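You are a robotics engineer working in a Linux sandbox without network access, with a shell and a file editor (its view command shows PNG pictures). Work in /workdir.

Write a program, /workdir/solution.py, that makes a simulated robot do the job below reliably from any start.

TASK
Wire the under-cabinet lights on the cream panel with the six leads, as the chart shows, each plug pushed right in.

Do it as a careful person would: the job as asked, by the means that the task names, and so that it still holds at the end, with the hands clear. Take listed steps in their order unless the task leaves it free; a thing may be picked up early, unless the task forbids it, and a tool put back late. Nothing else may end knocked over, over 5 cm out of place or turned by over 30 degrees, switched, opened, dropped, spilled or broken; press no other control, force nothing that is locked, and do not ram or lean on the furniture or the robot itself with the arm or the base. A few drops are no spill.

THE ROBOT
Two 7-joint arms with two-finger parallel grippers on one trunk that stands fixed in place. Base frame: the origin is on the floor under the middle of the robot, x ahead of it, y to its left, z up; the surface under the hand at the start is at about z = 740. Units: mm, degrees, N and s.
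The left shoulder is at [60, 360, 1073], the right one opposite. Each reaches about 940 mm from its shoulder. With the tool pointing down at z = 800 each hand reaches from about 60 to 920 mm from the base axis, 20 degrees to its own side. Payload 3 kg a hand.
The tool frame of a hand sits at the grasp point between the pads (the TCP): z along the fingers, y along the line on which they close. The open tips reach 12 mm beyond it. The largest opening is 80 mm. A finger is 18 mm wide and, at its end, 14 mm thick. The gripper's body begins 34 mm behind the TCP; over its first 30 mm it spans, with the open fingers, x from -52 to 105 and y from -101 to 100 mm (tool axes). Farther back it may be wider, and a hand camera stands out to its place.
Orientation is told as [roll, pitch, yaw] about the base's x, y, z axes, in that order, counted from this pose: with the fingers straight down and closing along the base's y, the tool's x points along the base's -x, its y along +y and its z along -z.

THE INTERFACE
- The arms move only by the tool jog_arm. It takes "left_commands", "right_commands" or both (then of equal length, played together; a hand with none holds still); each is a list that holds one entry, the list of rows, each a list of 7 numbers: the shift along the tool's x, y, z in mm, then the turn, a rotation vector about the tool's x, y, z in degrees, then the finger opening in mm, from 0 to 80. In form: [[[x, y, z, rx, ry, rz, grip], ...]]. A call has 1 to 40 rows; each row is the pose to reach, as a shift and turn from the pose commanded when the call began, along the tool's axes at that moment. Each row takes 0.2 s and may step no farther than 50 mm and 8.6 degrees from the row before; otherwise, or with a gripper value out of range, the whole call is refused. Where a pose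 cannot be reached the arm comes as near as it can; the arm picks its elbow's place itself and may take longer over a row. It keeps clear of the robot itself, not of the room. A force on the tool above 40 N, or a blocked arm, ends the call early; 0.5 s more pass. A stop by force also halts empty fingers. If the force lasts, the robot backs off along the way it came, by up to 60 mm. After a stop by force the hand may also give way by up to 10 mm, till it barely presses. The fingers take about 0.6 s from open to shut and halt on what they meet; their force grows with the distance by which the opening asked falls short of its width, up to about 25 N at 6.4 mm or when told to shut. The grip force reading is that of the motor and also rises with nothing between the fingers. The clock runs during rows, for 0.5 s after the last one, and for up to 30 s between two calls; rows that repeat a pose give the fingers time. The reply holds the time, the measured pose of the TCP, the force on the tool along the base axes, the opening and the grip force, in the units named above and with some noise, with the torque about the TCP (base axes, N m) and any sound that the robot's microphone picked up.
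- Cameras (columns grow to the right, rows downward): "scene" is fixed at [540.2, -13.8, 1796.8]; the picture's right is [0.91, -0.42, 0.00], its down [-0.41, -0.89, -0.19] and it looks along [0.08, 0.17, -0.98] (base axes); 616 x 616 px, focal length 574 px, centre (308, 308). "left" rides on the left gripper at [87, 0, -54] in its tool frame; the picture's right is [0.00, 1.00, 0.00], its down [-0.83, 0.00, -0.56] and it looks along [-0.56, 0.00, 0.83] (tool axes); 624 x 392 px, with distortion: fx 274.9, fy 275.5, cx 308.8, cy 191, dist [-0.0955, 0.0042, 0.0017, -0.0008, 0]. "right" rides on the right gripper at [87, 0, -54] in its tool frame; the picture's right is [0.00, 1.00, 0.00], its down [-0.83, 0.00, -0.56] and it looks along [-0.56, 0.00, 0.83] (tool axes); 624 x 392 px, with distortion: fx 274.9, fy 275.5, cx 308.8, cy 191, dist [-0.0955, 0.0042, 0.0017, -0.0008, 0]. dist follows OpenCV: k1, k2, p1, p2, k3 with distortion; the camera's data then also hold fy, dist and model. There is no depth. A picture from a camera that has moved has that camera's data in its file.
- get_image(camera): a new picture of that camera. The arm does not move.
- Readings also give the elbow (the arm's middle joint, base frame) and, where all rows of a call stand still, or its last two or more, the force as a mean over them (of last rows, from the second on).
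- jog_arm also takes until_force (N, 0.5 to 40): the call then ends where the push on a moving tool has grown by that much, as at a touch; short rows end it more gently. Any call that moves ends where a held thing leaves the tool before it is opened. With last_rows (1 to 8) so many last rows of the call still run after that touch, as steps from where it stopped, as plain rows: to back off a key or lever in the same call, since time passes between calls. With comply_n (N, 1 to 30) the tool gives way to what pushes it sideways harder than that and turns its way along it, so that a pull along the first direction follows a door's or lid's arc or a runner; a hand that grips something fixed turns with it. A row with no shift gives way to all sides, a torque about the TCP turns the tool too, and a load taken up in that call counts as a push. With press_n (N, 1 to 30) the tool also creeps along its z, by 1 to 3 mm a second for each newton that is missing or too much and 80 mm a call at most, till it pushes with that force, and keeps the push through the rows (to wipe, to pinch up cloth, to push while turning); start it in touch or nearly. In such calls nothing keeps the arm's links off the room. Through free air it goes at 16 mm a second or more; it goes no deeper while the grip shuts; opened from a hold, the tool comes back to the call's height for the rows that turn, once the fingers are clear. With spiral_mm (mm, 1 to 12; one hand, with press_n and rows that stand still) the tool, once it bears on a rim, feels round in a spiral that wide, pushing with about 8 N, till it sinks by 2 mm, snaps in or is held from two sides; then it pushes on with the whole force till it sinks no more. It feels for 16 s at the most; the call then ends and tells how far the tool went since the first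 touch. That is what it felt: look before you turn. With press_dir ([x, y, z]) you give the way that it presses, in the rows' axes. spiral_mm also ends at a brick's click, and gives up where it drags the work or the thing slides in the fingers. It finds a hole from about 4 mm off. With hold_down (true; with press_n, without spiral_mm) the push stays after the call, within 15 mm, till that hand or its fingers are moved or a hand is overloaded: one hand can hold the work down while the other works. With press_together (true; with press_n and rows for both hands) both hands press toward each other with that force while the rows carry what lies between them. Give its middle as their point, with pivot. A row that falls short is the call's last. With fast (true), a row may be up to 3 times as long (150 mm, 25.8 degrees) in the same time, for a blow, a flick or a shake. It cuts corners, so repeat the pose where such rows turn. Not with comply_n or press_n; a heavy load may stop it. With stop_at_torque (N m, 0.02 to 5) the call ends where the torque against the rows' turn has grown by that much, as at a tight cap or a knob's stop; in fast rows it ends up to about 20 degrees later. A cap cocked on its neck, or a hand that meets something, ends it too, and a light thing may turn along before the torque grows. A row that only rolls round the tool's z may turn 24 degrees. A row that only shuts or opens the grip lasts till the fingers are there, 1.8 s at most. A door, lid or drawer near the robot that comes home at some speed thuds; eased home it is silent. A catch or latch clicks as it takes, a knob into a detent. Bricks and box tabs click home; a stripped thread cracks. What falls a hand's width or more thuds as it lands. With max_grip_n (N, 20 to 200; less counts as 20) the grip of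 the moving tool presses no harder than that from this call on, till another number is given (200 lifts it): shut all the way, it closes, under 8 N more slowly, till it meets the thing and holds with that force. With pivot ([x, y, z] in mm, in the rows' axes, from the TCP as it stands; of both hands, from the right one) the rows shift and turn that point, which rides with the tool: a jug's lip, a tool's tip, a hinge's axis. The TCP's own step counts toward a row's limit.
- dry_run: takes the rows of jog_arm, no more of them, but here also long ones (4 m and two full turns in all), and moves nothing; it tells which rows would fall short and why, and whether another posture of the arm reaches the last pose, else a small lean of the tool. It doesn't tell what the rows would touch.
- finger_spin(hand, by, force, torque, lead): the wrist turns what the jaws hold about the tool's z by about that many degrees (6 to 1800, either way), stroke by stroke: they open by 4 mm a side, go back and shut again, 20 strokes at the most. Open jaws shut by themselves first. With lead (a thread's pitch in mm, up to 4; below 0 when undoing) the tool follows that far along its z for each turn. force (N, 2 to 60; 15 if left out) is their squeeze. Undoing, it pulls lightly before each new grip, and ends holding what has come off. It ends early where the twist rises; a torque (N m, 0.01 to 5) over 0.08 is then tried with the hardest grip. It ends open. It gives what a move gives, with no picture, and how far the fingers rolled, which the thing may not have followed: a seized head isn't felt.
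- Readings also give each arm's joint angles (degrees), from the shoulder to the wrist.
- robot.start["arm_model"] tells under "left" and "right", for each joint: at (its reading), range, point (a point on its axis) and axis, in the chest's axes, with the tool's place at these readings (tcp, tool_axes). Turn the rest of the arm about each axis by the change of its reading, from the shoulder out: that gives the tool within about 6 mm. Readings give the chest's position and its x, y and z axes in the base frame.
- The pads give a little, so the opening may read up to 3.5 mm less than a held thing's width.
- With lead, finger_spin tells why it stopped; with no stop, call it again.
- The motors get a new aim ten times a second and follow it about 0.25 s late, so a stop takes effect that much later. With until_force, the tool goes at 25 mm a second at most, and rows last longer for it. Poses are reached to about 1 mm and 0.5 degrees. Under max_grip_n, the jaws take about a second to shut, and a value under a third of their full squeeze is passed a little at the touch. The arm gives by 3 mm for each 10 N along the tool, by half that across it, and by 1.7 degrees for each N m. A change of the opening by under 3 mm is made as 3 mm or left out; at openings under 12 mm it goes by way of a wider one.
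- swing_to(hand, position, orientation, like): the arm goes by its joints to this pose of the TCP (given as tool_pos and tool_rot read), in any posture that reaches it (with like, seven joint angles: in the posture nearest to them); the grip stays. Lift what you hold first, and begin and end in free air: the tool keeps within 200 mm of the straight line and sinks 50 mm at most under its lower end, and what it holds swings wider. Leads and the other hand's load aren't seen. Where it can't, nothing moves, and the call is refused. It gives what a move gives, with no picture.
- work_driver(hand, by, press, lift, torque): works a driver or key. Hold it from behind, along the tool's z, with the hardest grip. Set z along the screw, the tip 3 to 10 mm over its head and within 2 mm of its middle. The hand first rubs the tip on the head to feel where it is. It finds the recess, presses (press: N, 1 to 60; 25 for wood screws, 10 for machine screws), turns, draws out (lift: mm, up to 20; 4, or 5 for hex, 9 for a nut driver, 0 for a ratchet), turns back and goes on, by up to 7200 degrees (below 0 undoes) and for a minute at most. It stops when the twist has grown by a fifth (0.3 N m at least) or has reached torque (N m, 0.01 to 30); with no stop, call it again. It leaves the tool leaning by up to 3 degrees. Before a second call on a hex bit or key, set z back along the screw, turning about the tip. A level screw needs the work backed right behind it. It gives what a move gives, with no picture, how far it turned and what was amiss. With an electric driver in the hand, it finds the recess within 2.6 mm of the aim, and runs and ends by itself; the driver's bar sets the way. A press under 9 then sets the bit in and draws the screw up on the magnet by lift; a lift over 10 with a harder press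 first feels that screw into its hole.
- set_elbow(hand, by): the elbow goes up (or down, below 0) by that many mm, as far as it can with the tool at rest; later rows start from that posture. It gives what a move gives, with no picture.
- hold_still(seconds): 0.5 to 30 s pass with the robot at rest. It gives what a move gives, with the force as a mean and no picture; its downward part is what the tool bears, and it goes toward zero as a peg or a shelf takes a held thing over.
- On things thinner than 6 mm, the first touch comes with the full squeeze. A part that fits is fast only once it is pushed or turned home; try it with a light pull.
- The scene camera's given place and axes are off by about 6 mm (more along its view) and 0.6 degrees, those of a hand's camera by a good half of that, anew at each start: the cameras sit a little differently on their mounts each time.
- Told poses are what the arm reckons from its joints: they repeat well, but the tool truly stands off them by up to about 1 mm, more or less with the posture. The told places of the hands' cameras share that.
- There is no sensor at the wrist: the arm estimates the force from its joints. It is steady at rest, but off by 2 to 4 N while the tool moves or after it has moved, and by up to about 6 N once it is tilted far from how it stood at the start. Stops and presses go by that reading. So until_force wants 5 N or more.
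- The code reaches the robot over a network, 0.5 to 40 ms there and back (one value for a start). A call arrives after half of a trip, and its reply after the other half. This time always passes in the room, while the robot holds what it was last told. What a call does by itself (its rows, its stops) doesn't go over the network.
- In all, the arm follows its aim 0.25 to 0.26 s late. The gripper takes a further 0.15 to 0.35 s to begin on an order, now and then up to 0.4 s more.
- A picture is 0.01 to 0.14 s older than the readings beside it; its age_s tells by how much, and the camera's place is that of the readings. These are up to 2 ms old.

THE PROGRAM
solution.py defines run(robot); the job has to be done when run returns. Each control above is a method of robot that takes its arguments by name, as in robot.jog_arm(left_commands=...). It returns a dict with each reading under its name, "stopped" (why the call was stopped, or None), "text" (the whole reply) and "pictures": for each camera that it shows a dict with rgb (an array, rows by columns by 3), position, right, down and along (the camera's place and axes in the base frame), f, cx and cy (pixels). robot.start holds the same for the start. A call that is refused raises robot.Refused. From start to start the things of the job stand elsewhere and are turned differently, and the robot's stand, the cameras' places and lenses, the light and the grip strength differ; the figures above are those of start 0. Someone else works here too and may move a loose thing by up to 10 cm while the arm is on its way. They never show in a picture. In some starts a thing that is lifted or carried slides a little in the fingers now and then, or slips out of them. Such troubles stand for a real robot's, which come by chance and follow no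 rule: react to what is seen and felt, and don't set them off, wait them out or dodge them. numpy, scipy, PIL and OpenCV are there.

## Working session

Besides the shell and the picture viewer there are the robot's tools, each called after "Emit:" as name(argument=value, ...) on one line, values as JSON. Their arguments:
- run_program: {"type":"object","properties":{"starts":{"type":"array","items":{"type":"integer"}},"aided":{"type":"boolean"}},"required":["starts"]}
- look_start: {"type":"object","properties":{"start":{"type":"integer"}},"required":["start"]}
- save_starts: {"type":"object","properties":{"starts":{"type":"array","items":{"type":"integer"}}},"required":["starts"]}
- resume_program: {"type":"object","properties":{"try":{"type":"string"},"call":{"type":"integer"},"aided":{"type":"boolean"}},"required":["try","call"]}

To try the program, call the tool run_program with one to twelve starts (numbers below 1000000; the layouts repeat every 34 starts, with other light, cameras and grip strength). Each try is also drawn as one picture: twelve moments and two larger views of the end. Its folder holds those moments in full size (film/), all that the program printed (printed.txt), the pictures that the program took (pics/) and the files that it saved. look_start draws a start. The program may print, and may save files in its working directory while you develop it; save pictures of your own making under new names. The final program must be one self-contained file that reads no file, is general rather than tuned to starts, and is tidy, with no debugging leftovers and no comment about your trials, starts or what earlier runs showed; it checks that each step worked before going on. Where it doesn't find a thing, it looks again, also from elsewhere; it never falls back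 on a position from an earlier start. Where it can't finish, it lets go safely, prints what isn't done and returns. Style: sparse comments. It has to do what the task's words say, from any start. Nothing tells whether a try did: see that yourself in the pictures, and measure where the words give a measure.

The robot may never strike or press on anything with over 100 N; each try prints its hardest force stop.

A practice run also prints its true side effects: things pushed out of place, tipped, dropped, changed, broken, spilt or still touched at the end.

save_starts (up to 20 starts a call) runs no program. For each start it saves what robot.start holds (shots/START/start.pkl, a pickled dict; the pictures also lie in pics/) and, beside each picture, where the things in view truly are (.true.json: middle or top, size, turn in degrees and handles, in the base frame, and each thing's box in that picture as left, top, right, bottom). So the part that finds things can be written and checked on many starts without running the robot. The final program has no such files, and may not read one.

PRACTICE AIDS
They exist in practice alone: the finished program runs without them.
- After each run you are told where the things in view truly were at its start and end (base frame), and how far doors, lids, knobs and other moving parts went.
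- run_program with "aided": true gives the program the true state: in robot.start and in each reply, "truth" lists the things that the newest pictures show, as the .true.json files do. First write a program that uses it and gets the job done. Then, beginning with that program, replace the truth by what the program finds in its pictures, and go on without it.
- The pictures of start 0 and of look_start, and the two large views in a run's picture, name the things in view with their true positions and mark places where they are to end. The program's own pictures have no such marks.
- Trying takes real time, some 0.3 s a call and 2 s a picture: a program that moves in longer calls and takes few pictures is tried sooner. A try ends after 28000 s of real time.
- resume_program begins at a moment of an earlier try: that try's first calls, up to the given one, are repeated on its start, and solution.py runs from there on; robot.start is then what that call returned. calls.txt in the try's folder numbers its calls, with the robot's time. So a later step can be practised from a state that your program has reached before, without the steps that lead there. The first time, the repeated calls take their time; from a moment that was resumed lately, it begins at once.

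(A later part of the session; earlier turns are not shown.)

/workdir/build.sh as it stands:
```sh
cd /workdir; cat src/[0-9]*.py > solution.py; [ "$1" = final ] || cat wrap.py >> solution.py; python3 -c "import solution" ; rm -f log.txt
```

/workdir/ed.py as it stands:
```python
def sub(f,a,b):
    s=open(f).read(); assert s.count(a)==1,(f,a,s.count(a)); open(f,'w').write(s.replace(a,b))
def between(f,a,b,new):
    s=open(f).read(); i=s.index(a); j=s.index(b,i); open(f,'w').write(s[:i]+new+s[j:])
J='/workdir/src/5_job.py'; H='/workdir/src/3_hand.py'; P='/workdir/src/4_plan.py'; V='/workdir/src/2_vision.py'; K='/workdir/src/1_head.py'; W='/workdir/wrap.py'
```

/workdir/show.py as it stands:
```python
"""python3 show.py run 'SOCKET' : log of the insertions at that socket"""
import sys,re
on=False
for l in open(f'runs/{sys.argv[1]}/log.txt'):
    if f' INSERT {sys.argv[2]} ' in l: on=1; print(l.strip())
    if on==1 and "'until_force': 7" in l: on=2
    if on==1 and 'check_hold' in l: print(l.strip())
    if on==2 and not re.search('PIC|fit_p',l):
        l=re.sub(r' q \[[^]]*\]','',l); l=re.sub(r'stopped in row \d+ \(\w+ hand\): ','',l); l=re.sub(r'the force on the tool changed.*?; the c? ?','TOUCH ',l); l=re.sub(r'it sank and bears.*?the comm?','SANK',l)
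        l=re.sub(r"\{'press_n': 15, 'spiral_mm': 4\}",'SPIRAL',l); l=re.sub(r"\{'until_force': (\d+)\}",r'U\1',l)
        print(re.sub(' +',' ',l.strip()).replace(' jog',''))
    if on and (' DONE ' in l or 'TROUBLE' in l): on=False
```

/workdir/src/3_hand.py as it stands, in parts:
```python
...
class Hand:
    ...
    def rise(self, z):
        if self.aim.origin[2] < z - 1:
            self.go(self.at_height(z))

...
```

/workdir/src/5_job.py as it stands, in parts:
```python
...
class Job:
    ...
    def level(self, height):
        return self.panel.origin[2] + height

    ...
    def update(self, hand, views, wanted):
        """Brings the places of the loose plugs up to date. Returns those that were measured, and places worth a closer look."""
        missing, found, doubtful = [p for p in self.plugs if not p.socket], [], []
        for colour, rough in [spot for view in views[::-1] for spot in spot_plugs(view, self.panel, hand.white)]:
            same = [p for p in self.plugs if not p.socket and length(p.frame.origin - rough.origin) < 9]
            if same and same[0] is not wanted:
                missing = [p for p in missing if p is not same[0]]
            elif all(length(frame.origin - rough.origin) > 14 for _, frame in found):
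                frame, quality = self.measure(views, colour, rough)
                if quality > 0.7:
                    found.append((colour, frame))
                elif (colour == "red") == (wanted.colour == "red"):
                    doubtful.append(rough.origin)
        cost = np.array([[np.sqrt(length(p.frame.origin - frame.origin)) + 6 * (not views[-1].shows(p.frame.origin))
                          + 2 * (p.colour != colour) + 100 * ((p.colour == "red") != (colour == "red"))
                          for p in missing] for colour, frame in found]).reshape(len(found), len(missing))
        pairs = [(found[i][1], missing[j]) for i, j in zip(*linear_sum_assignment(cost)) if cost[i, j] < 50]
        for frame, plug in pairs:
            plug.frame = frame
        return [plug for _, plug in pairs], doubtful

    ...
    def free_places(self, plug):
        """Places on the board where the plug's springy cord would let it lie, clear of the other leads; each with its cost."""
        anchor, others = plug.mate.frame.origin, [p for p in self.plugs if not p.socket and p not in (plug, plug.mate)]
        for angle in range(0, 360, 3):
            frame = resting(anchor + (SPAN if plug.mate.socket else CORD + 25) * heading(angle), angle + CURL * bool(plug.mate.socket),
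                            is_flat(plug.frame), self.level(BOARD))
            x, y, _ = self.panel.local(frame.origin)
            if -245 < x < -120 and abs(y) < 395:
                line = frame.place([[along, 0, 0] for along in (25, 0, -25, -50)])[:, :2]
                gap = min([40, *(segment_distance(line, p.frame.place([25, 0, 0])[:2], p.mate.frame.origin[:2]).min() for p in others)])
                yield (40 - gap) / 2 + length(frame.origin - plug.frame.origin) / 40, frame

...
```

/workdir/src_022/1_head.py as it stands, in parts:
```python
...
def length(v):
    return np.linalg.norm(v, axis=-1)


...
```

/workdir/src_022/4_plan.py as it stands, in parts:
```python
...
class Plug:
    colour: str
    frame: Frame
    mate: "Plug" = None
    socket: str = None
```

View /workdir/v/a.png

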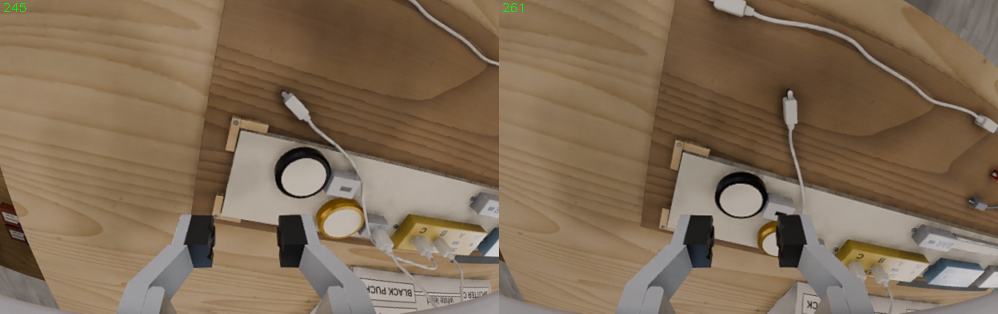

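```bash
cd /workdir && python3 - <<'E'
from ed import *
sub(P,'''    socket: str = None
''','''    socket: str = None
    laid: tuple = ()  # places where it has been put down
''')
sub(J,'''                yield (40 - gap) / 2 + length(frame.origin - plug.frame.origin) / 40, frame''',
'''                again = sum(length(frame.origin - place) < 20 for place in plug.laid)
                yield (40 - gap) / 2 + length(frame.origin - plug.frame.origin) / 40 + 12 * again, frame''')
sub(J,'''        plug.frame = frame
        hand.rise(self.level(140))''','''        plug.frame, plug.laid = frame, (*plug.laid, frame.origin)
        hand.rise(self.level(140))''')
E
for a in "025_start1 302" "025_start15 375" "025_start20 381"; do set -- $a; awk -v b=$2 '{n=substr($1,2)+0; if(n<=b) print}' runs/$1/log.txt | grep fit_panel | tail -1 | cut -c1-60;  awk -v b=$2 '{n=substr($1,2)+0; if(n<=b) print}' runs/$1/log.txt | grep "until_force': 7" | tail -1 | cut -c1-110; done
```

```text
[275 440s] fit_panel [813.6 136.4 779. ] 0.05 [1.29, 2.77, 1
[277 444s]    jog l 14 {'until_force': 7} [806.1, 143.0, 812.0] [-0.2, -41.1, -45.0] F [0.7, 0.2, 0.6] o 11.1 
[358 505s] fit_panel [821.1 135.3 779.3] -0.32 [0.42, 1.61, 
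[360 509s]    jog r 14 {'until_force': 7} [760.0, -139.2, 808.0] [-0.1, -45.2, 89.7] F [1.3, -2.0, -0.9] o 11.
[351 562s] fit_panel [814.3 138.5 778.3] -0.33 [-4.84, 0.15,
[353 567s]    jog l 14 {'until_force': 7} [815.9, 236.6, 799.9] [0.3, -37.7, -90.8] F [-0.2, -1.2, 1.7] o 14.7
```

```bash
cd /workdir && sh build.sh
```

```text
(no output)
```

Emit:
run_program(starts=[15,20,24,25,26,27,28,29,30,31,32,33], aided=true)

```text
start 15: the program ran to its end; ended at 937 s after 598 calls; force stops 0; side effects: none; picture: runs/031_start15/film.png
truly, at the start (base frame, mm): red supply lead middle [570.0, 345.0, 749.0]; red supply plug middle [570.0, 511.0, 754.0], turned -75.0 degrees; red supply plug middle [570.0, 179.0, 754.0], turned -52.0 degrees; red supply lead middle [622.0, 345.0, 749.0]; red supply plug middle [622.0, 511.0, 754.0], turned -75.0 degrees; red supply plug middle [622.0, 179.0, 754.0], turned -53.0 degrees; grey sensor lead middle [674.0, 345.0, 749.0]; grey sensor plug middle [674.0, 513.0, 754.0], turned -79.0 degrees; grey sensor plug middle [674.0, 177.0, 754.0], turned -57.0 degrees; white lamp lead middle [570.0, -85.0, 749.0]; white lamp plug middle [570.0, 80.0, 754.0], turned -71.0 degrees; white lamp plug middle [570.0, -250.0, 754.0], turned -59.0 degrees; white lamp lead middle [622.0, -85.0, 749.0]; white lamp plug middle [622.0, 80.0, 754.0], turned -71.0 degrees; white lamp plug middle [622.0, -250.0, 754.0], turned -59.0 degrees; white lamp lead middle [674.0, -85.0, 749.0]
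truly, at the end (base frame, mm): red supply lead middle [849.0, 342.0, 875.0]; red supply plug middle [831.0, 401.0, 790.0], turned -55.0 degrees; red supply plug middle [829.0, 308.0, 790.0], turned 179.0 degrees; red supply lead middle [840.0, 150.0, 827.0]; red supply plug middle [827.0, 135.0, 790.0], turned 0.0 degrees; red supply plug middle [831.0, 222.0, 795.0], turned -108.0 degrees; grey sensor lead middle [806.0, 333.0, 874.0]; grey sensor plug middle [760.0, 401.0, 788.0], turned -75.0 degrees; grey sensor plug middle [829.0, 266.0, 788.0], turned 180.0 degrees; white lamp lead middle [783.0, 52.0, 846.0]; white lamp plug middle [827.0, 95.0, 791.0], turned -90.0 degrees; white lamp plug middle [757.0, 113.0, 791.0], turned 88.0 degrees; white lamp lead middle [832.0, -12.0, 876.0]; white lamp plug middle [826.0, 57.0, 791.0], turned -91.0 degrees; white lamp plug middle [823.0, -55.0, 791.0], turned -91.0 degrees; white lamp lead middle [798.0, -68.0, 869.0]
Not done: the plug in DIMMER OUT did not snap home.

start 20: the program ran to its end; ended at 937 s after 597 calls; force stops 0; side effects: none; picture: runs/031_start20/film.png
truly, at the start (base frame, mm): red supply lead middle [570.0, 345.0, 749.0]; red supply plug middle [570.0, 511.0, 754.0], turned -75.0 degrees; red supply plug middle [570.0, 179.0, 754.0], turned -52.0 degrees; red supply lead middle [622.0, 345.0, 749.0]; red supply plug middle [622.0, 511.0, 754.0], turned -75.0 degrees; red supply plug middle [622.0, 179.0, 754.0], turned -53.0 degrees; grey sensor lead middle [674.0, 345.0, 749.0]; grey sensor plug middle [674.0, 513.0, 754.0], turned -79.0 degrees; grey sensor plug middle [674.0, 177.0, 754.0], turned -57.0 degrees; white lamp lead middle [570.0, -85.0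, 749.0]; white lamp plug middle [570.0, 80.0, 754.0], turned -71.0 degrees; white lamp plug middle [570.0, -250.0, 754.0], turned -59.0 degrees; white lamp lead middle [622.0, -85.0, 749.0]; white lamp plug middle [622.0, 80.0, 754.0], turned -71.0 degrees; white lamp plug middle [622.0, -250.0, 754.0], turned -59.0 degrees; white lamp lead middle [674.0, -85.0, 749.0]
truly, at the end (base frame, mm): red supply lead middle [833.0, 342.0, 876.0]; red supply plug middle [817.0, 401.0, 790.0], turned -59.0 degrees; red supply plug middle [817.0, 308.0, 790.0], turned 180.0 degrees; red supply lead middle [824.0, 160.0, 814.0]; red supply plug middle [816.0, 135.0, 790.0], turned -1.0 degrees; red supply plug middle [817.0, 223.0, 791.0], turned -105.0 degrees; grey sensor lead middle [792.0, 333.0, 874.0]; grey sensor plug middle [747.0, 401.0, 788.0], turned -75.0 degrees; grey sensor plug middle [817.0, 265.0, 788.0], turned -180.0 degrees; white lamp lead middle [773.0, 52.0, 848.0]; white lamp plug middle [816.0, 95.0, 791.0], turned -90.0 degrees; white lamp plug middle [746.0, 112.0, 791.0], turned 89.0 degrees; white lamp lead middle [816.0, -16.0, 876.0]; white lamp plug middle [816.0, 56.0, 791.0], turned -90.0 degrees; white lamp plug middle [814.0, -56.0, 791.0], turned -90.0 degrees; white lamp lead middle [786.0, -71.0, 846.0]

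start 24: the program ran to its end; ended at 994 s after 607 calls; force stops 1, the hardest at 47 N; side effects: none; picture: runs/031_start24/film.png
truly, at the start (base frame, mm): red supply lead middle [570.0, 345.0, 749.0]; red supply plug middle [570.0, 511.0, 754.0], turned -75.0 degrees; red supply plug middle [570.0, 179.0, 754.0], turned -53.0 degrees; red supply lead middle [622.0, 345.0, 749.0]; red supply plug middle [622.0, 511.0, 754.0], turned -75.0 degrees; red supply plug middle [622.0, 179.0, 754.0], turned -53.0 degrees; grey sensor lead middle [674.0, 345.0, 749.0]; grey sensor plug middle [674.0, 513.0, 754.0], turned -79.0 degrees; grey sensor plug middle [674.0, 177.0, 754.0], turned -57.0 degrees; white lamp lead middle [570.0, -85.0, 749.0]; white lamp plug middle [570.0, 80.0, 754.0], turned -71.0 degrees; white lamp plug middle [570.0, -251.0, 754.0], turned -59.0 degrees; white lamp lead middle [622.0, -85.0, 749.0]; white lamp plug middle [622.0, 80.0, 754.0], turned -71.0 degrees; white lamp plug middle [622.0, -251.0, 754.0], turned -59.0 degrees; white lamp lead middle [674.0, -85.0, 749.0]
truly, at the end (base frame, mm): red supply lead middle [835.0, 344.0, 876.0]; red supply plug middle [819.0, 402.0, 790.0], turned -59.0 degrees; red supply plug middle [818.0, 310.0, 790.0], turned -180.0 degrees; red supply lead middle [829.0, 154.0, 828.0]; red supply plug middle [819.0, 137.0, 790.0], turned 0.0 degrees; red supply plug middle [819.0, 224.0, 790.0], turned -105.0 degrees; grey sensor lead middle [801.0, 336.0, 872.0]; grey sensor plug middle [748.0, 402.0, 788.0], turned -61.0 degrees; grey sensor plug middle [819.0, 267.0, 788.0], turned -180.0 degrees; white lamp lead middle [775.0, 51.0, 845.0]; white lamp plug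 middle [819.0, 96.0, 791.0], turned -90.0 degrees; white lamp plug middle [748.0, 113.0, 791.0], turned 89.0 degrees; white lamp lead middle [817.0, -12.0, 876.0]; white lamp plug middle [819.0, 58.0, 791.0], turned -90.0 degrees; white lamp plug middle [817.0, -54.0, 791.0], turned -89.0 degrees; white lamp lead middle [789.0, -69.0, 868.0]
Not done: the plug in SPLITTER B did not snap home.
Not done: the plug in SENSOR did not snap home.

start 25: the program ran to its end; ended at 1116 s after 711 calls; force stops 0; side effects: none; picture: runs/031_start25/film.png
truly, at the start (base frame, mm): red supply lead middle [570.0, 395.0, 749.0]; red supply plug middle [570.0, 561.0, 754.0], turned -75.0 degrees; red supply plug middle [570.0, 229.0, 754.0], turned -52.0 degrees; red supply lead middle [622.0, 395.0, 749.0]; red supply plug middle [622.0, 561.0, 754.0], turned -75.0 degrees; red supply plug middle [622.0, 229.0, 754.0], turned -53.0 degrees; grey sensor lead middle [674.0, 395.0, 749.0]; grey sensor plug middle [674.0, 563.0, 754.0], turned -79.0 degrees; grey sensor plug middle [674.0, 227.0, 754.0], turned -57.0 degrees; white lamp lead middle [570.0, -35.0, 749.0]; white lamp plug middle [570.0, 130.0, 754.0], turned -71.0 degrees; white lamp plug middle [570.0, -200.0, 754.0], turned -59.0 degrees; white lamp lead middle [622.0, -35.0, 749.0]; white lamp plug middle [622.0, 130.0, 754.0], turned -71.0 degrees; white lamp plug middle [622.0, -200.0, 754.0], turned -59.0 degrees; white lamp lead middle [674.0, -35.0, 749.0]
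truly, at the end (base frame, mm): red supply lead middle [835.0, 392.0, 876.0]; red supply plug middle [818.0, 451.0, 790.0], turned -60.0 degrees; red supply plug middle [818.0, 358.0, 790.0], turned -180.0 degrees; red supply lead middle [820.0, 199.0, 815.0]; red supply plug middle [819.0, 185.0, 790.0], turned -45.0 degrees; red supply plug middle [819.0, 272.0, 790.0], turned -105.0 degrees; grey sensor lead middle [793.0, 383.0, 874.0]; grey sensor plug middle [748.0, 450.0, 788.0], turned -74.0 degrees; grey sensor plug middle [818.0, 315.0, 788.0], turned 180.0 degrees; white lamp lead middle [782.0, 106.0, 858.0]; white lamp plug middle [819.0, 145.0, 791.0], turned -89.0 degrees; white lamp plug middle [749.0, 162.0, 791.0], turned 88.0 degrees; white lamp lead middle [816.0, 34.0, 876.0]; white lamp plug middle [819.0, 106.0, 791.0], turned -90.0 degrees; white lamp plug middle [817.0, -6.0, 791.0], turned -89.0 degrees; white lamp lead middle [789.0, -20.0, 869.0]
BRASS PUCK: the plug did not go in
BRASS PUCK: the plug did not go in

start 26: the program ran to its end; ended at 923 s after 577 calls; force stops 0; side effects: none; picture: runs/031_start26/film.png
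truly, at the start (base frame, mm): red supply lead middle [570.0, 345.0, 749.0]; red supply plug middle [570.0, 511.0, 754.0], turned -75.0 degrees; red supply plug middle [570.0, 179.0, 754.0], turned -52.0 degrees; red supply lead middle [622.0, 345.0, 749.0]; red supply plug middle [622.0, 511.0, 754.0], turned -75.0 degrees; red supply plug middle [622.0, 179.0, 754.0], turned -53.0 degrees; grey sensor lead middle [674.0, 345.0, 749.0]; grey sensor plug middle [674.0, 513.0, 754.0], turned -79.0 degrees; grey sensor plug middle [674.0, 177.0, 754.0], turned -57.0 degrees; white lamp lead middle [570.0, -85.0, 749.0]; white lamp plug middle [570.0, 80.0, 754.0], turned -71.0 degrees; white lamp plug middle [570.0, -250.0, 754.0], turned -59.0 degrees; white lamp lead middle [622.0, -85.0, 749.0]; white lamp plug middle [622.0, 80.0, 754.0], turned -71.0 degrees; white lamp plug middle [622.0, -250.0, 754.0], turned -59.0 degrees; white lamp lead middle [674.0, -85.0, 749.0]
truly, at the end (base frame, mm): red supply lead middle [835.0, 341.0, 876.0]; red supply plug middle [819.0, 399.0, 790.0], turned -60.0 degrees; red supply plug middle [819.0, 307.0, 790.0], turned -179.0 degrees; red supply lead middle [825.0, 158.0, 814.0]; red supply plug middle [819.0, 134.0, 790.0], turned 0.0 degrees; red supply plug middle [819.0, 221.0, 791.0], turned -105.0 degrees; grey sensor lead middle [799.0, 331.0, 873.0]; grey sensor plug middle [749.0, 399.0, 788.0], turned -75.0 degrees; grey sensor plug middle [819.0, 264.0, 788.0], turned -180.0 degrees; white lamp lead middle [775.0, 48.0, 842.0]; white lamp plug middle [819.0, 93.0, 791.0], turned -89.0 degrees; white lamp plug middle [749.0, 110.0, 791.0], turned 90.0 degrees; white lamp lead middle [828.0, -14.0, 875.0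]; white lamp plug middle [819.0, 55.0, 791.0], turned -89.0 degrees; white lamp plug middle [817.0, -56.0, 791.0], turned -91.0 degrees; white lamp lead middle [793.0, -70.0, 869.0]

start 27: the program ran to its end; ended at 924 s after 589 calls; force stops 0; side effects: none; picture: runs/031_start27/film.png
truly, at the start (base frame, mm): red supply lead middle [570.0, 395.0, 749.0]; red supply plug middle [570.0, 561.0, 754.0], turned -75.0 degrees; red supply plug middle [570.0, 229.0, 754.0], turned -53.0 degrees; red supply lead middle [622.0, 395.0, 749.0]; red supply plug middle [622.0, 561.0, 754.0], turned -75.0 degrees; red supply plug middle [622.0, 229.0, 754.0], turned -53.0 degrees; grey sensor lead middle [674.0, 395.0, 749.0]; grey sensor plug middle [674.0, 563.0, 754.0], turned -79.0 degrees; grey sensor plug middle [674.0, 227.0, 754.0], turned -57.0 degrees; white lamp lead middle [570.0, -35.0, 749.0]; white lamp plug middle [570.0, 130.0, 754.0], turned -71.0 degrees; white lamp plug middle [570.0, -201.0, 754.0], turned -59.0 degrees; white lamp lead middle [622.0, -35.0, 749.0]; white lamp plug middle [622.0, 130.0, 754.0], turned -71.0 degrees; white lamp plug middle [622.0, -201.0, 754.0], turned -59.0 degrees; white lamp lead middle [674.0, -35.0, 749.0]
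truly, at the end (base frame, mm): red supply lead middle [835.0, 392.0, 876.0]; red supply plug middle [819.0, 450.0, 790.0], turned -59.0 degrees; red supply plug middle [819.0, 357.0, 790.0], turned 180.0 degrees; red supply lead middle [829.0, 205.0, 828.0]; red supply plug middle [819.0, 184.0, 790.0], turned -1.0 degrees; red supply plug middle [818.0, 272.0, 791.0], turned -105.0 degrees; grey sensor lead middle [794.0, 382.0, 874.0]; grey sensor plug middle [749.0, 450.0, 788.0], turned -75.0 degrees; grey sensor plug middle [819.0, 315.0, 788.0], turned -180.0 degrees; white lamp lead middle [776.0, 101.0, 849.0]; white lamp plug middle [818.0, 144.0, 791.0], turned -90.0 degrees; white lamp plug middle [748.0, 161.0, 791.0], turned 89.0 degrees; white lamp lead middle [818.0, 34.0, 876.0]; white lamp plug middle [818.0, 105.0, 791.0], turned -90.0 degrees; white lamp plug middle [816.0, -6.0, 791.0], turned -90.0 degrees; white lamp lead middle [790.0, -20.0, 869.0]

start 28: the program ran to its end; ended at 977 s after 638 calls; force stops 0; side effects: none; picture: runs/031_start28/film.png
truly, at the start (base frame, mm): red supply lead middle [570.0, 345.0, 749.0]; red supply plug middle [570.0, 511.0, 754.0], turned -75.0 degrees; red supply plug middle [570.0, 179.0, 754.0], turned -52.0 degrees; red supply lead middle [622.0, 345.0, 749.0]; red supply plug middle [622.0, 511.0, 754.0], turned -75.0 degrees; red supply plug middle [622.0, 179.0, 754.0], turned -53.0 degrees; grey sensor lead middle [674.0, 345.0, 749.0]; grey sensor plug middle [674.0, 513.0, 754.0], turned -79.0 degrees; grey sensor plug middle [674.0, 177.0, 754.0], turned -57.0 degrees; white lamp lead middle [570.0, -85.0, 749.0]; white lamp plug middle [570.0, 80.0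, 754.0], turned -71.0 degrees; white lamp plug middle [570.0, -250.0, 754.0], turned -59.0 degrees; white lamp lead middle [622.0, -85.0, 749.0]; white lamp plug middle [622.0, 80.0, 754.0], turned -71.0 degrees; white lamp plug middle [622.0, -250.0, 754.0], turned -59.0 degrees; white lamp lead middle [674.0, -85.0, 749.0]
truly, at the end (base frame, mm): red supply lead middle [837.0, 341.0, 876.0]; red supply plug middle [820.0, 399.0, 790.0], turned -59.0 degrees; red supply plug middle [820.0, 306.0, 790.0], turned 179.0 degrees; red supply lead middle [800.0, 135.0, 842.0]; red supply plug middle [821.0, 133.0, 790.0], turned -46.0 degrees; red supply plug middle [820.0, 220.0, 791.0], turned 87.0 degrees; grey sensor lead middle [799.0, 331.0, 873.0]; grey sensor plug middle [750.0, 398.0, 788.0], turned -74.0 degrees; grey sensor plug middle [821.0, 263.0, 788.0], turned -179.0 degrees; white lamp lead middle [783.0, 51.0, 853.0]; white lamp plug middle [821.0, 93.0, 791.0], turned -88.0 degrees; white lamp plug middle [750.0, 110.0, 791.0], turned 88.0 degrees; white lamp lead middle [829.0, -15.0, 875.0]; white lamp plug middle [821.0, 54.0, 791.0], turned -89.0 degrees; white lamp plug middle [819.0, -58.0, 791.0], turned -90.0 degrees; white lamp lead middle [795.0, -71.0, 869.0]
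BLACK PUCK: the fingers met something on the way down
BLACK PUCK: the fingers met something on the way down
BLACK PUCK: the fingers met something on the way down

start 29: the program ran to its end; ended at 1021 s after 646 calls; force stops 0; side effects: none; picture: runs/031_start29/film.png
truly, at the start (base frame, mm): red supply lead middle [570.0, 345.0, 749.0]; red supply plug middle [570.0, 511.0, 754.0], turned -75.0 degrees; red supply plug middle [570.0, 179.0, 754.0], turned -53.0 degrees; red supply lead middle [622.0, 345.0, 749.0]; red supply plug middle [622.0, 511.0, 754.0], turned -75.0 degrees; red supply plug middle [622.0, 179.0, 754.0], turned -53.0 degrees; grey sensor lead middle [674.0, 345.0, 749.0]; grey sensor plug middle [674.0, 513.0, 754.0], turned -79.0 degrees; grey sensor plug middle [674.0, 177.0, 754.0], turned -57.0 degrees; white lamp lead middle [570.0, -85.0, 749.0]; white lamp plug middle [570.0, 80.0, 754.0], turned -71.0 degrees; white lamp plug middle [570.0, -251.0, 754.0], turned -59.0 degrees; white lamp lead middle [622.0, -85.0, 749.0]; white lamp plug middle [622.0, 80.0, 754.0], turned -71.0 degrees; white lamp plug middle [622.0, -251.0, 754.0], turned -59.0 degrees; white lamp lead middle [674.0, -85.0, 749.0]
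truly, at the end (base frame, mm): red supply lead middle [833.0, 342.0, 876.0]; red supply plug middle [817.0, 401.0, 790.0], turned -59.0 degrees; red supply plug middle [817.0, 308.0, 790.0], turned -179.0 degrees; red supply lead middle [825.0, 161.0, 814.0]; red supply plug middle [817.0, 135.0, 790.0], turned 0.0 degrees; red supply plug middle [817.0, 223.0, 791.0], turned -104.0 degrees; grey sensor lead middle [794.0, 333.0, 874.0]; grey sensor plug middle [747.0, 400.0, 788.0], turned -74.0 degrees; grey sensor plug middle [818.0, 265.0, 788.0], turned -180.0 degrees; white lamp lead middle [774.0, 51.0, 845.0]; white lamp plug middle [817.0, 95.0, 791.0], turned -89.0 degrees; white lamp plug middle [747.0, 112.0, 791.0], turned 89.0 degrees; white lamp lead middle [827.0, -13.0, 875.0]; white lamp plug middle [817.0, 56.0, 791.0], turned -88.0 degrees; white lamp plug middle [815.0, -56.0, 791.0], turned -90.0 degrees; white lamp lead middle [792.0, -69.0, 869.0]

start 30: the program ran to its end; ended at 889 s after 561 calls; force stops 1, the hardest at 40 N; side effects: none; picture: runs/031_start30/film.png
truly, at the start (base frame, mm): red supply lead middle [570.0, 345.0, 749.0]; red supply plug middle [570.0, 511.0, 754.0], turned -75.0 degrees; red supply plug middle [570.0, 179.0, 754.0], turned -52.0 degrees; red supply lead middle [622.0, 345.0, 749.0]; red supply plug middle [622.0, 511.0, 754.0], turned -75.0 degrees; red supply plug middle [622.0, 179.0, 754.0], turned -53.0 degrees; grey sensor lead middle [674.0, 345.0, 749.0]; grey sensor plug middle [674.0, 513.0, 754.0], turned -79.0 degrees; grey sensor plug middle [674.0, 177.0, 754.0], turned -57.0 degrees; white lamp lead middle [570.0, -85.0, 749.0]; white lamp plug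 middle [570.0, 80.0, 754.0], turned -71.0 degrees; white lamp plug middle [570.0, -250.0, 754.0], turned -59.0 degrees; white lamp lead middle [622.0, -85.0, 749.0]; white lamp plug middle [622.0, 80.0, 754.0], turned -71.0 degrees; white lamp plug middle [622.0, -250.0, 754.0], turned -59.0 degrees; white lamp lead middle [674.0, -85.0, 749.0]
truly, at the end (base frame, mm): red supply lead middle [832.0, 343.0, 877.0]; red supply plug middle [817.0, 401.0, 791.0], turned -60.0 degrees; red supply plug middle [817.0, 309.0, 790.0], turned 179.0 degrees; red supply lead middle [826.0, 151.0, 828.0]; red supply plug middle [816.0, 135.0, 791.0], turned -2.0 degrees; red supply plug middle [816.0, 223.0, 791.0], turned -106.0 degrees; grey sensor lead middle [790.0, 334.0, 874.0]; grey sensor plug middle [747.0, 401.0, 788.0], turned -75.0 degrees; grey sensor plug middle [816.0, 266.0, 788.0], turned 180.0 degrees; white lamp lead middle [773.0, 51.0, 847.0]; white lamp plug middle [816.0, 95.0, 791.0], turned -90.0 degrees; white lamp plug middle [746.0, 113.0, 791.0], turned 88.0 degrees; white lamp lead middle [824.0, -11.0, 876.0]; white lamp plug middle [816.0, 57.0, 791.0], turned -90.0 degrees; white lamp plug middle [813.0, -55.0, 791.0], turned -90.0 degrees; white lamp lead middle [789.0, -68.0, 869.0]
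DIMMER OUT: the plug is no longer where it was

start 31: the program ran to its end; ended at 878 s after 562 calls; force stops 0; side effects: none; picture: runs/031_start31/film.png
truly, at the start (base frame, mm): red supply lead middle [570.0, 345.0, 749.0]; red supply plug middle [570.0, 511.0, 754.0], turned -75.0 degrees; red supply plug middle [570.0, 179.0, 754.0], turned -53.0 degrees; red supply lead middle [622.0, 345.0, 749.0]; red supply plug middle [622.0, 511.0, 754.0], turned -75.0 degrees; red supply plug middle [622.0, 179.0, 754.0], turned -53.0 degrees; grey sensor lead middle [674.0, 345.0, 749.0]; grey sensor plug middle [674.0, 513.0, 754.0], turned -79.0 degrees; grey sensor plug middle [674.0, 177.0, 754.0], turned -57.0 degrees; white lamp lead middle [570.0, -85.0, 749.0]; white lamp plug middle [570.0, 80.0, 754.0], turned -71.0 degrees; white lamp plug middle [570.0, -251.0, 754.0], turned -59.0 degrees; white lamp lead middle [622.0, -85.0, 749.0]; white lamp plug middle [622.0, 80.0, 754.0], turned -71.0 degrees; white lamp plug middle [622.0, -251.0, 754.0], turned -59.0 degrees; white lamp lead middle [674.0, -85.0, 749.0]
truly, at the end (base frame, mm): red supply lead middle [836.0, 341.0, 877.0]; red supply plug middle [821.0, 400.0, 791.0], turned -60.0 degrees; red supply plug middle [821.0, 307.0, 790.0], turned 180.0 degrees; red supply lead middle [831.0, 153.0, 828.0]; red supply plug middle [820.0, 134.0, 790.0], turned -2.0 degrees; red supply plug middle [820.0, 222.0, 791.0], turned -105.0 degrees; grey sensor lead middle [798.0, 333.0, 874.0]; grey sensor plug middle [751.0, 400.0, 788.0], turned -74.0 degrees; grey sensor plug middle [821.0, 264.0, 788.0], turned 180.0 degrees; white lamp lead middle [777.0, 51.0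, 847.0]; white lamp plug middle [820.0, 94.0, 791.0], turned -90.0 degrees; white lamp plug middle [750.0, 112.0, 791.0], turned 89.0 degrees; white lamp lead middle [833.0, -13.0, 874.0]; white lamp plug middle [820.0, 55.0, 791.0], turned -88.0 degrees; white lamp plug middle [817.0, -56.0, 791.0], turned -90.0 degrees; white lamp lead middle [795.0, -71.0, 869.0]
Not done: the plug in BLACK PUCK did not snap home.

start 32: the program ran to its end; ended at 883 s after 572 calls; force stops 0; side effects: none; picture: runs/031_start32/film.png
truly, at the start (base frame, mm): red supply lead middle [570.0, 345.0, 749.0]; red supply plug middle [570.0, 511.0, 754.0], turned -75.0 degrees; red supply plug middle [570.0, 179.0, 754.0], turned -53.0 degrees; red supply lead middle [622.0, 345.0, 749.0]; red supply plug middle [622.0, 511.0, 754.0], turned -75.0 degrees; red supply plug middle [622.0, 179.0, 754.0], turned -53.0 degrees; grey sensor lead middle [674.0, 345.0, 749.0]; grey sensor plug middle [674.0, 513.0, 754.0], turned -79.0 degrees; grey sensor plug middle [674.0, 177.0, 754.0], turned -57.0 degrees; white lamp lead middle [570.0, -85.0, 749.0]; white lamp plug middle [570.0, 80.0, 754.0], turned -71.0 degrees; white lamp plug middle [570.0, -251.0, 754.0], turned -59.0 degrees; white lamp lead middle [622.0, -85.0, 749.0]; white lamp plug middle [622.0, 80.0, 754.0], turned -71.0 degrees; white lamp plug middle [622.0, -251.0, 754.0], turned -59.0 degrees; white lamp lead middle [674.0, -85.0, 749.0]
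truly, at the end (base frame, mm): red supply lead middle [834.0, 343.0, 877.0]; red supply plug middle [819.0, 401.0, 791.0], turned -60.0 degrees; red supply plug middle [819.0, 308.0, 790.0], turned 180.0 degrees; red supply lead middle [806.0, 149.0, 827.0]; red supply plug middle [818.0, 135.0, 790.0], turned 0.0 degrees; red supply plug middle [818.0, 223.0, 791.0], turned 148.0 degrees; grey sensor lead middle [794.0, 333.0, 874.0]; grey sensor plug middle [749.0, 401.0, 788.0], turned -75.0 degrees; grey sensor plug middle [819.0, 265.0, 788.0], turned -180.0 degrees; white lamp lead middle [774.0, 51.0, 845.0]; white lamp plug middle [818.0, 95.0, 791.0], turned -90.0 degrees; white lamp plug middle [748.0, 112.0, 791.0], turned 89.0 degrees; white lamp lead middle [817.0, -15.0, 876.0]; white lamp plug middle [818.0, 56.0, 791.0], turned -89.0 degrees; white lamp plug middle [816.0, -56.0, 791.0], turned -90.0 degrees; white lamp lead middle [789.0, -69.0, 869.0]

start 33: the program ran to its end; ended at 863 s after 564 calls; force stops 0; side effects: none; picture: runs/031_start33/film.png
truly, at the start (base frame, mm): red supply lead middle [570.0, 345.0, 749.0]; red supply plug middle [570.0, 511.0, 754.0], turned -75.0 degrees; red supply plug middle [570.0, 179.0, 754.0], turned -53.0 degrees; red supply lead middle [622.0, 345.0, 749.0]; red supply plug middle [622.0, 511.0, 754.0], turned -75.0 degrees; red supply plug middle [622.0, 179.0, 754.0], turned -53.0 degrees; grey sensor lead middle [674.0, 345.0, 749.0]; grey sensor plug middle [674.0, 513.0, 754.0], turned -79.0 degrees; grey sensor plug middle [674.0, 177.0, 754.0], turned -57.0 degrees; white lamp lead middle [570.0, -85.0, 749.0]; white lamp plug middle [570.0, 80.0, 754.0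], turned -71.0 degrees; white lamp plug middle [570.0, -251.0, 754.0], turned -59.0 degrees; white lamp lead middle [622.0, -85.0, 749.0]; white lamp plug middle [622.0, 80.0, 754.0], turned -71.0 degrees; white lamp plug middle [622.0, -251.0, 754.0], turned -59.0 degrees; white lamp lead middle [674.0, -85.0, 749.0]
truly, at the end (base frame, mm): red supply lead middle [833.0, 341.0, 876.0]; red supply plug middle [817.0, 399.0, 790.0], turned -60.0 degrees; red supply plug middle [817.0, 306.0, 790.0], turned 180.0 degrees; red supply lead middle [827.0, 151.0, 828.0]; red supply plug middle [817.0, 133.0, 790.0], turned -2.0 degrees; red supply plug middle [817.0, 221.0, 790.0], turned -107.0 degrees; grey sensor lead middle [792.0, 332.0, 874.0]; grey sensor plug middle [747.0, 399.0, 788.0], turned -74.0 degrees; grey sensor plug middle [817.0, 264.0, 788.0], turned -180.0 degrees; white lamp lead middle [773.0, 48.0, 844.0]; white lamp plug middle [816.0, 93.0, 791.0], turned -90.0 degrees; white lamp plug middle [746.0, 110.0, 791.0], turned 89.0 degrees; white lamp lead middle [827.0, -13.0, 875.0]; white lamp plug middle [816.0, 54.0, 791.0], turned -89.0 degrees; white lamp plug middle [814.0, -57.0, 791.0], turned -91.0 degrees; white lamp lead middle [791.0, -71.0, 869.0]
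```

```bash
cd /workdir && for s in 15 20 24 25 26 27 28 29 30 31 32 33; do echo -n "$s: "; grep HEIGHT runs/031_start$s/log.txt | sed 's/.*HEIGHT \[\([^]]*\)\] \[\([^]]*\)\] \([0-9.]*\)\(.*\)/\1 \2 \3/' | awk '{printf "%s/%.0f/%s ", $3,$6,$7}'; echo; done; python3 show.py 031_start15 "DIMMER OUT" | cut -c1-120
```

```text
15: -0.7/30/11.0 -0.9/30/10.4 -1.2/30/10.4 -1.3/33/9.6 -1.5/30/9.3 -1.5/30/8.7 -1.4/31/8.4 -3.7/30/8.4 -1.3/30/8.1 -1.8/32/8.7 -1.4/31/9.0 -1.8/30/8.7 
20: -0.7/29/9.1 -0.6/29/8.8 -1.5/32/8.8 -2./30/8.0 -0.7/32/9.1 -0.8/29/8.4 -1.1/29/8.0 -1.1/29/8.0 -0.9/32/8.8 -0.8/32/8.4 -1.6/29/8.4 -1.6/29/8.0 
24: -0.4/30/9.2 -7.6/31/9.0 -1.4/30/9.8 -1.5/30/8.7 -0.7/31/9.2 -1.2/30/9.8 -1./31/8.4 -1.5/31/8.7 -0.7/30/9.5 -1.8/32/8.7 -5.8/31/9.0 -0.9/31/8.4 
25: 0.2/32/9.1 0./30/8.6 -1.5/30/6.5 -2.3/29/8.2 -0.7/31/8.9 -0.9/31/8.7 -1.1/30/8.4 -1.7/32/8.4 -0.9/32/9.1 -1.4/31/8.4 -1.1/30/8.6 -1.6/33/8.2 
26: -1.3/31/10.5 -1.3/30/9.2 -1.4/30/9.2 -1.2/32/8.6 -1.3/29/10.3 -1.6/33/8.9 -1.3/31/8.6 -1./30/8.4 -1.2/31/9.2 -1.4/32/8.4 -0.7/31/10.3 -1.3/31/8.4 
27: -0.5/29/9.0 -0.4/30/9.2 -2.6/30/8.7 -2.7/31/8.4 -0.6/30/8.5 -0.7/33/8.7 -0.8/30/7.9 -0.8/30/8.1 -1.1/30/8.8 -0.9/32/8.0 -0.9/30/8.5 -1.2/33/8.2 
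28: -1.3/30/10.0 -1.2/31/9.4 -1.4/32/10.4 -1.8/32/9.6 -1.2/30/10.4 -1.1/30/9.2 -1.7/29/8.8 -0.8/30/10.2 -1.1/30/9.0 -1.6/32/8.6 -1.5/31/9.2 -1.2/31/8.4 
29: -0.4/30/10.5 -1.1/30/8.4 -1.2/29/6.2 -0.9/30/9.3 -1./29/9.6 -1.4/32/8.7 -1./31/8.4 -1./30/8.4 -1.1/30/9.6 -1.4/30/8.4 -1.3/31/9.3 -1.1/30/8.7 
30: -0.6/31/10.6 -0.9/31/10.3 -1.6/30/8.9 -1.4/30/8.6 -0.7/31/9.9 -1.3/30/8.4 -1.1/31/8.6 -1.1/30/8.4 -1.1/29/10.3 -2./31/8.7 -0.4/29/9.3 -2.3/30/8.7 
31: -0.6/30/9.1 -0.6/32/8.8 -3./30/8.8 -3.1/31/8.0 -0.7/32/9.4 -0.9/31/8.0 -1.1/30/8.0 -1.1/32/8.0 -0.8/30/9.1 -1.1/29/8.0 -1.1/30/8.4 -1./30/8.0 
32: -0.7/30/9.0 -0.5/31/9.4 -1.2/31/10.0 -1.1/29/8.8 -0.2/32/6.4 -1.2/30/8.6 -1./31/8.2 -1.1/29/8.6 -0.7/30/9.2 -1.2/32/8.2 -1.2/30/8.8 -1.2/33/8.4 
33: -0.6/30/9.4 -0.2/30/9.0 -1.6/29/8.5 -1.7/30/8.6 -1.1/30/8.8 -1.2/30/8.3 -1.3/30/8.1 -1.6/30/8.1 -0.9/30/8.7 -1.3/30/7.9 -1./32/8.5 -1./31/8.3 
[368 567s] INSERT DIMMER OUT lean 165 2.7
[369 567s] check_hold [-3.2  0.  14. ] ang 40.9 -> [-2.7 -0.  -0.3] (0.0)
[376 580s] l 14 U7 [805.9, 224.8, 803.7] [-0.1, -41.0, -15.2] F [0.7, -1.9, 1.8] o 15.1 TOUCH
[377 597s] l 5 SPIRAL [805.6, 226.3, 799.0] [-0.1, -41.1, -18.5] F [-9.8, -4.6, 9.0] o 15.1 [-0.1, 1.6, -4.8]
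[378 598s] l 4 [806.3, 225.2, 798.6] [0.0, -41.2, -15.2] F [-8.7, -4.2, 9.7] o 15.1
[379 600s] l 4 [806.5, 225.2, 798.5] [0.0, -41.5, -15.2] F [-11.2, -5.8, 16.0] o 15.1
[380 601s] l 4 [806.9, 224.9, 798.4] [0.1, -41.8, -15.2] F [-9.7, -5.2, 20.2] o 15.1
[381 602s] l 3 [807.6, 224.8, 797.8] [0.2, -42.0, -15.2] F [-10.2, -5.2, 23.3] o 15.1
[382 603s] l 3 [807.7, 224.8, 797.5] [0.2, -42.2, -15.2] F [-9.2, -6.2, 26.1] o 15.1
[383 604s] l 3 [807.8, 224.8, 797.3] [0.3, -42.3, -15.2] F [-10.7, -6.3, 27.9] o 15.1
[384 605s] l 2 [808.1, 224.5, 797.0] [0.3, -42.0, -15.4] F [-11.6, -6.0, 30.0] o 15.1
[385 606s] l 2 [808.1, 224.6, 796.9] [0.4, -42.1, -15.4] F [-11.9, -5.6, 31.3] o 15.1
[386 608s] l 7 [806.2, 225.6, 796.4] [0.0, -42.4, -15.0] F [1.4, -9.3, 12.9] o 15.1
[387 609s] l 4 [806.0, 225.7, 796.3] [0.0, -42.7, -15.1] F [-0.9, -9.7, 19.2] o 15.1
[388 611s] l 4 [805.9, 225.8, 796.1] [0.1, -42.9, -15.1] F [-3.2, -9.7, 23.5] o 15.1
[389 612s] l 3 [805.6, 225.8, 794.6] [0.1, -42.9, -15.1] F [-8.5, -8.3, 26.2] o 15.1
[390 613s] l 3 [805.7, 225.8, 794.1] [0.2, -42.9, -15.1] F [-8.6, -8.2, 26.9] o 15.1
[391 614s] l 3 [805.6, 225.8, 792.9] [0.1, -42.9, -15.0] F [-8.8, -7.5, 28.9] o 15.1
[392 615s] l 2 [805.6, 225.8, 792.9] [0.1, -42.9, -15.0] F [-9.3, -7.4, 31.4] o 15.1
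[393 617s] l 8 [808.7, 225.7, 793.0] [0.1, -38.3, -15.4] F [-18.5, -2.4, 16.9] o 15.1
[394 618s] l 3 [808.8, 225.7, 793.0] [0.1, -38.4, -15.4] F [-20.1, -2.5, 21.6] o 15.1
[395 619s] l 2 [808.9, 225.7, 793.0] [0.2, -38.5, -15.5] F [-17.8, -2.2, 22.7] o 15.1
[396 620s] l 3 [809.0, 225.7, 792.9] [0.2, -38.6, -15.5] F [-19.2, -2.2, 25.6] o 15.1
[397 621s] l 2 [809.1, 225.7, 792.9] [0.3, -38.7, -15.5] F [-20.1, -2.3, 27.0] o 15.1
[398 622s] l 2 [809.1, 225.6, 792.9] [0.3, -38.8, -15.5] F [-20.9, -2.2, 28.5] o 15.1
[399 624s] l 8 [805.8, 227.0, 792.7] [0.1, -43.0, -15.2] F [9.2, -8.9, 13.3] o 15.1
[400 626s] l 4 [805.7, 227.0, 792.7] [0.1, -43.1, -15.3] F [7.6, -8.9, 18.4] o 15.1
[401 627s] l 4 [805.6, 227.0, 792.7] [0.1, -43.3, -15.2] F [6.1, -8.9, 23.4] o 15.1
[402 628s] l 3 [805.6, 227.1, 792.6] [0.1, -43.4, -15.2] F [4.5, -8.9, 28.6] o 15.1
[403 629s] l 2 [805.6, 227.1, 792.6] [0.1, -43.4, -15.2] F [3.9, -8.7, 30.0] o 15.1
[404 630s] l 2 [805.5, 227.1, 792.6] [0.2, -43.5, -15.3] F [3.2, -8.8, 31.6] o 15.1
[405 632s] l 10 [813.9, 226.6, 793.2] [0.3, -35.8, -15.0] F [-12.2, -1.4, 15.7] o 15.1
[406 633s] l 1 [813.9, 226.7, 793.2] [0.3, -36.1, -15.2] F [-13.6, -4.1, 10.6] o 15.1
[406 633s] push_home False off [ 9.5 2.1 -4.5] (0.2)
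[407 634s] l 2 [814.0, 226.7, 793.2] [0.2, -36.0, -15.1] F [-12.3, -3.9, 7.2] o 15.1
[408 636s] l 14 U7 [813.9, 226.7, 793.3] [0.1, -35.5, -14.9] F [-2.9, -2.5, 0.9] o 15.1 TOUCH
[409 637s] l 2 [813.9, 226.5, 792.8] [-0.2, -35.2, -14.8] F [-2.6, -3.7, 3.6] o 26.1
[410 639s] l 8 [816.8, 226.4, 824.6] [-0.1, -40.7, -14.9] F [-1.4, -3.0, -1.2] o 26.1
[411 641s] l 3 [816.8, 226.5, 824.6] [-0.1, -40.7, -14.9] F [-1.4, -3.0, -1.3] o 8.4
[412 643s] l 9 U8 [817.1, 226.5, 817.4] [-0.1, -40.7, -14.9] F [-2.9, -1.3, 1.5] o 8.1 TOUCH
[413 645s] l 4 [817.3, 226.1, 817.1] [-0.2, -40.9, -14.9] F [-3.9, -2.1, 7.1] o 8.4
[414 646s] l 4 [817.6, 225.3, 816.7] [-0.2, -41.2, -14.9] F [-5.0, -1.9, 12.8] o 8.4
[415 647s] l 4 [817.8, 225.0, 816.5] [-0.1, -41.4, -14.9] F [-6.8, -2.1, 17.5] o 8.4
[416 648s] l 4 [817.9, 225.0, 816.3] [-0.1, -41.7, -15.1] F [-9.8, -2.1, 23.7] o 8.4
[417 650s] l 3 [817.9, 224.9, 816.3] [-0.1, -41.9, -15.1] F [-9.8, -2.3, 26.9] o 8.4
[418 651s] l 3 [818.0, 224.8, 816.2] [0.0, -42.0, -15.2] F [-11.0, -2.2, 30.2] o 8.4
[418 651s] HEIGHT [ 1.1 -1.1 -3.7] [-11. -2.2 30.2] 8.4
[419 653s] l 9 [818.2, 224.9, 818.4] [-0.3, -41.8, -14.8] F [-0.3, -2.7, 0.9] o 8.4
[420 654s] l 2 [818.2, 224.9, 818.4] [-0.3, -41.8, -14.8] F [-0.4, -2.7, 0.9] o 22.3
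[420 654s] press False (0.1)
[421 655s] l 3 [795.8, 231.1, 843.9] [-0.3, -41.9, -14.7] F [1.0, -3.6, -0.5] o 22.3
[422 656s] l 3 [795.4, 231.0, 947.9] [-0.4, -41.7, -14.7] F [-0.4, -2.7, -0.6] o 22.3
[422 656s] DONE DIMMER OUT lean/side/z [-5.6 -4.5 -5.4] real 1343
```

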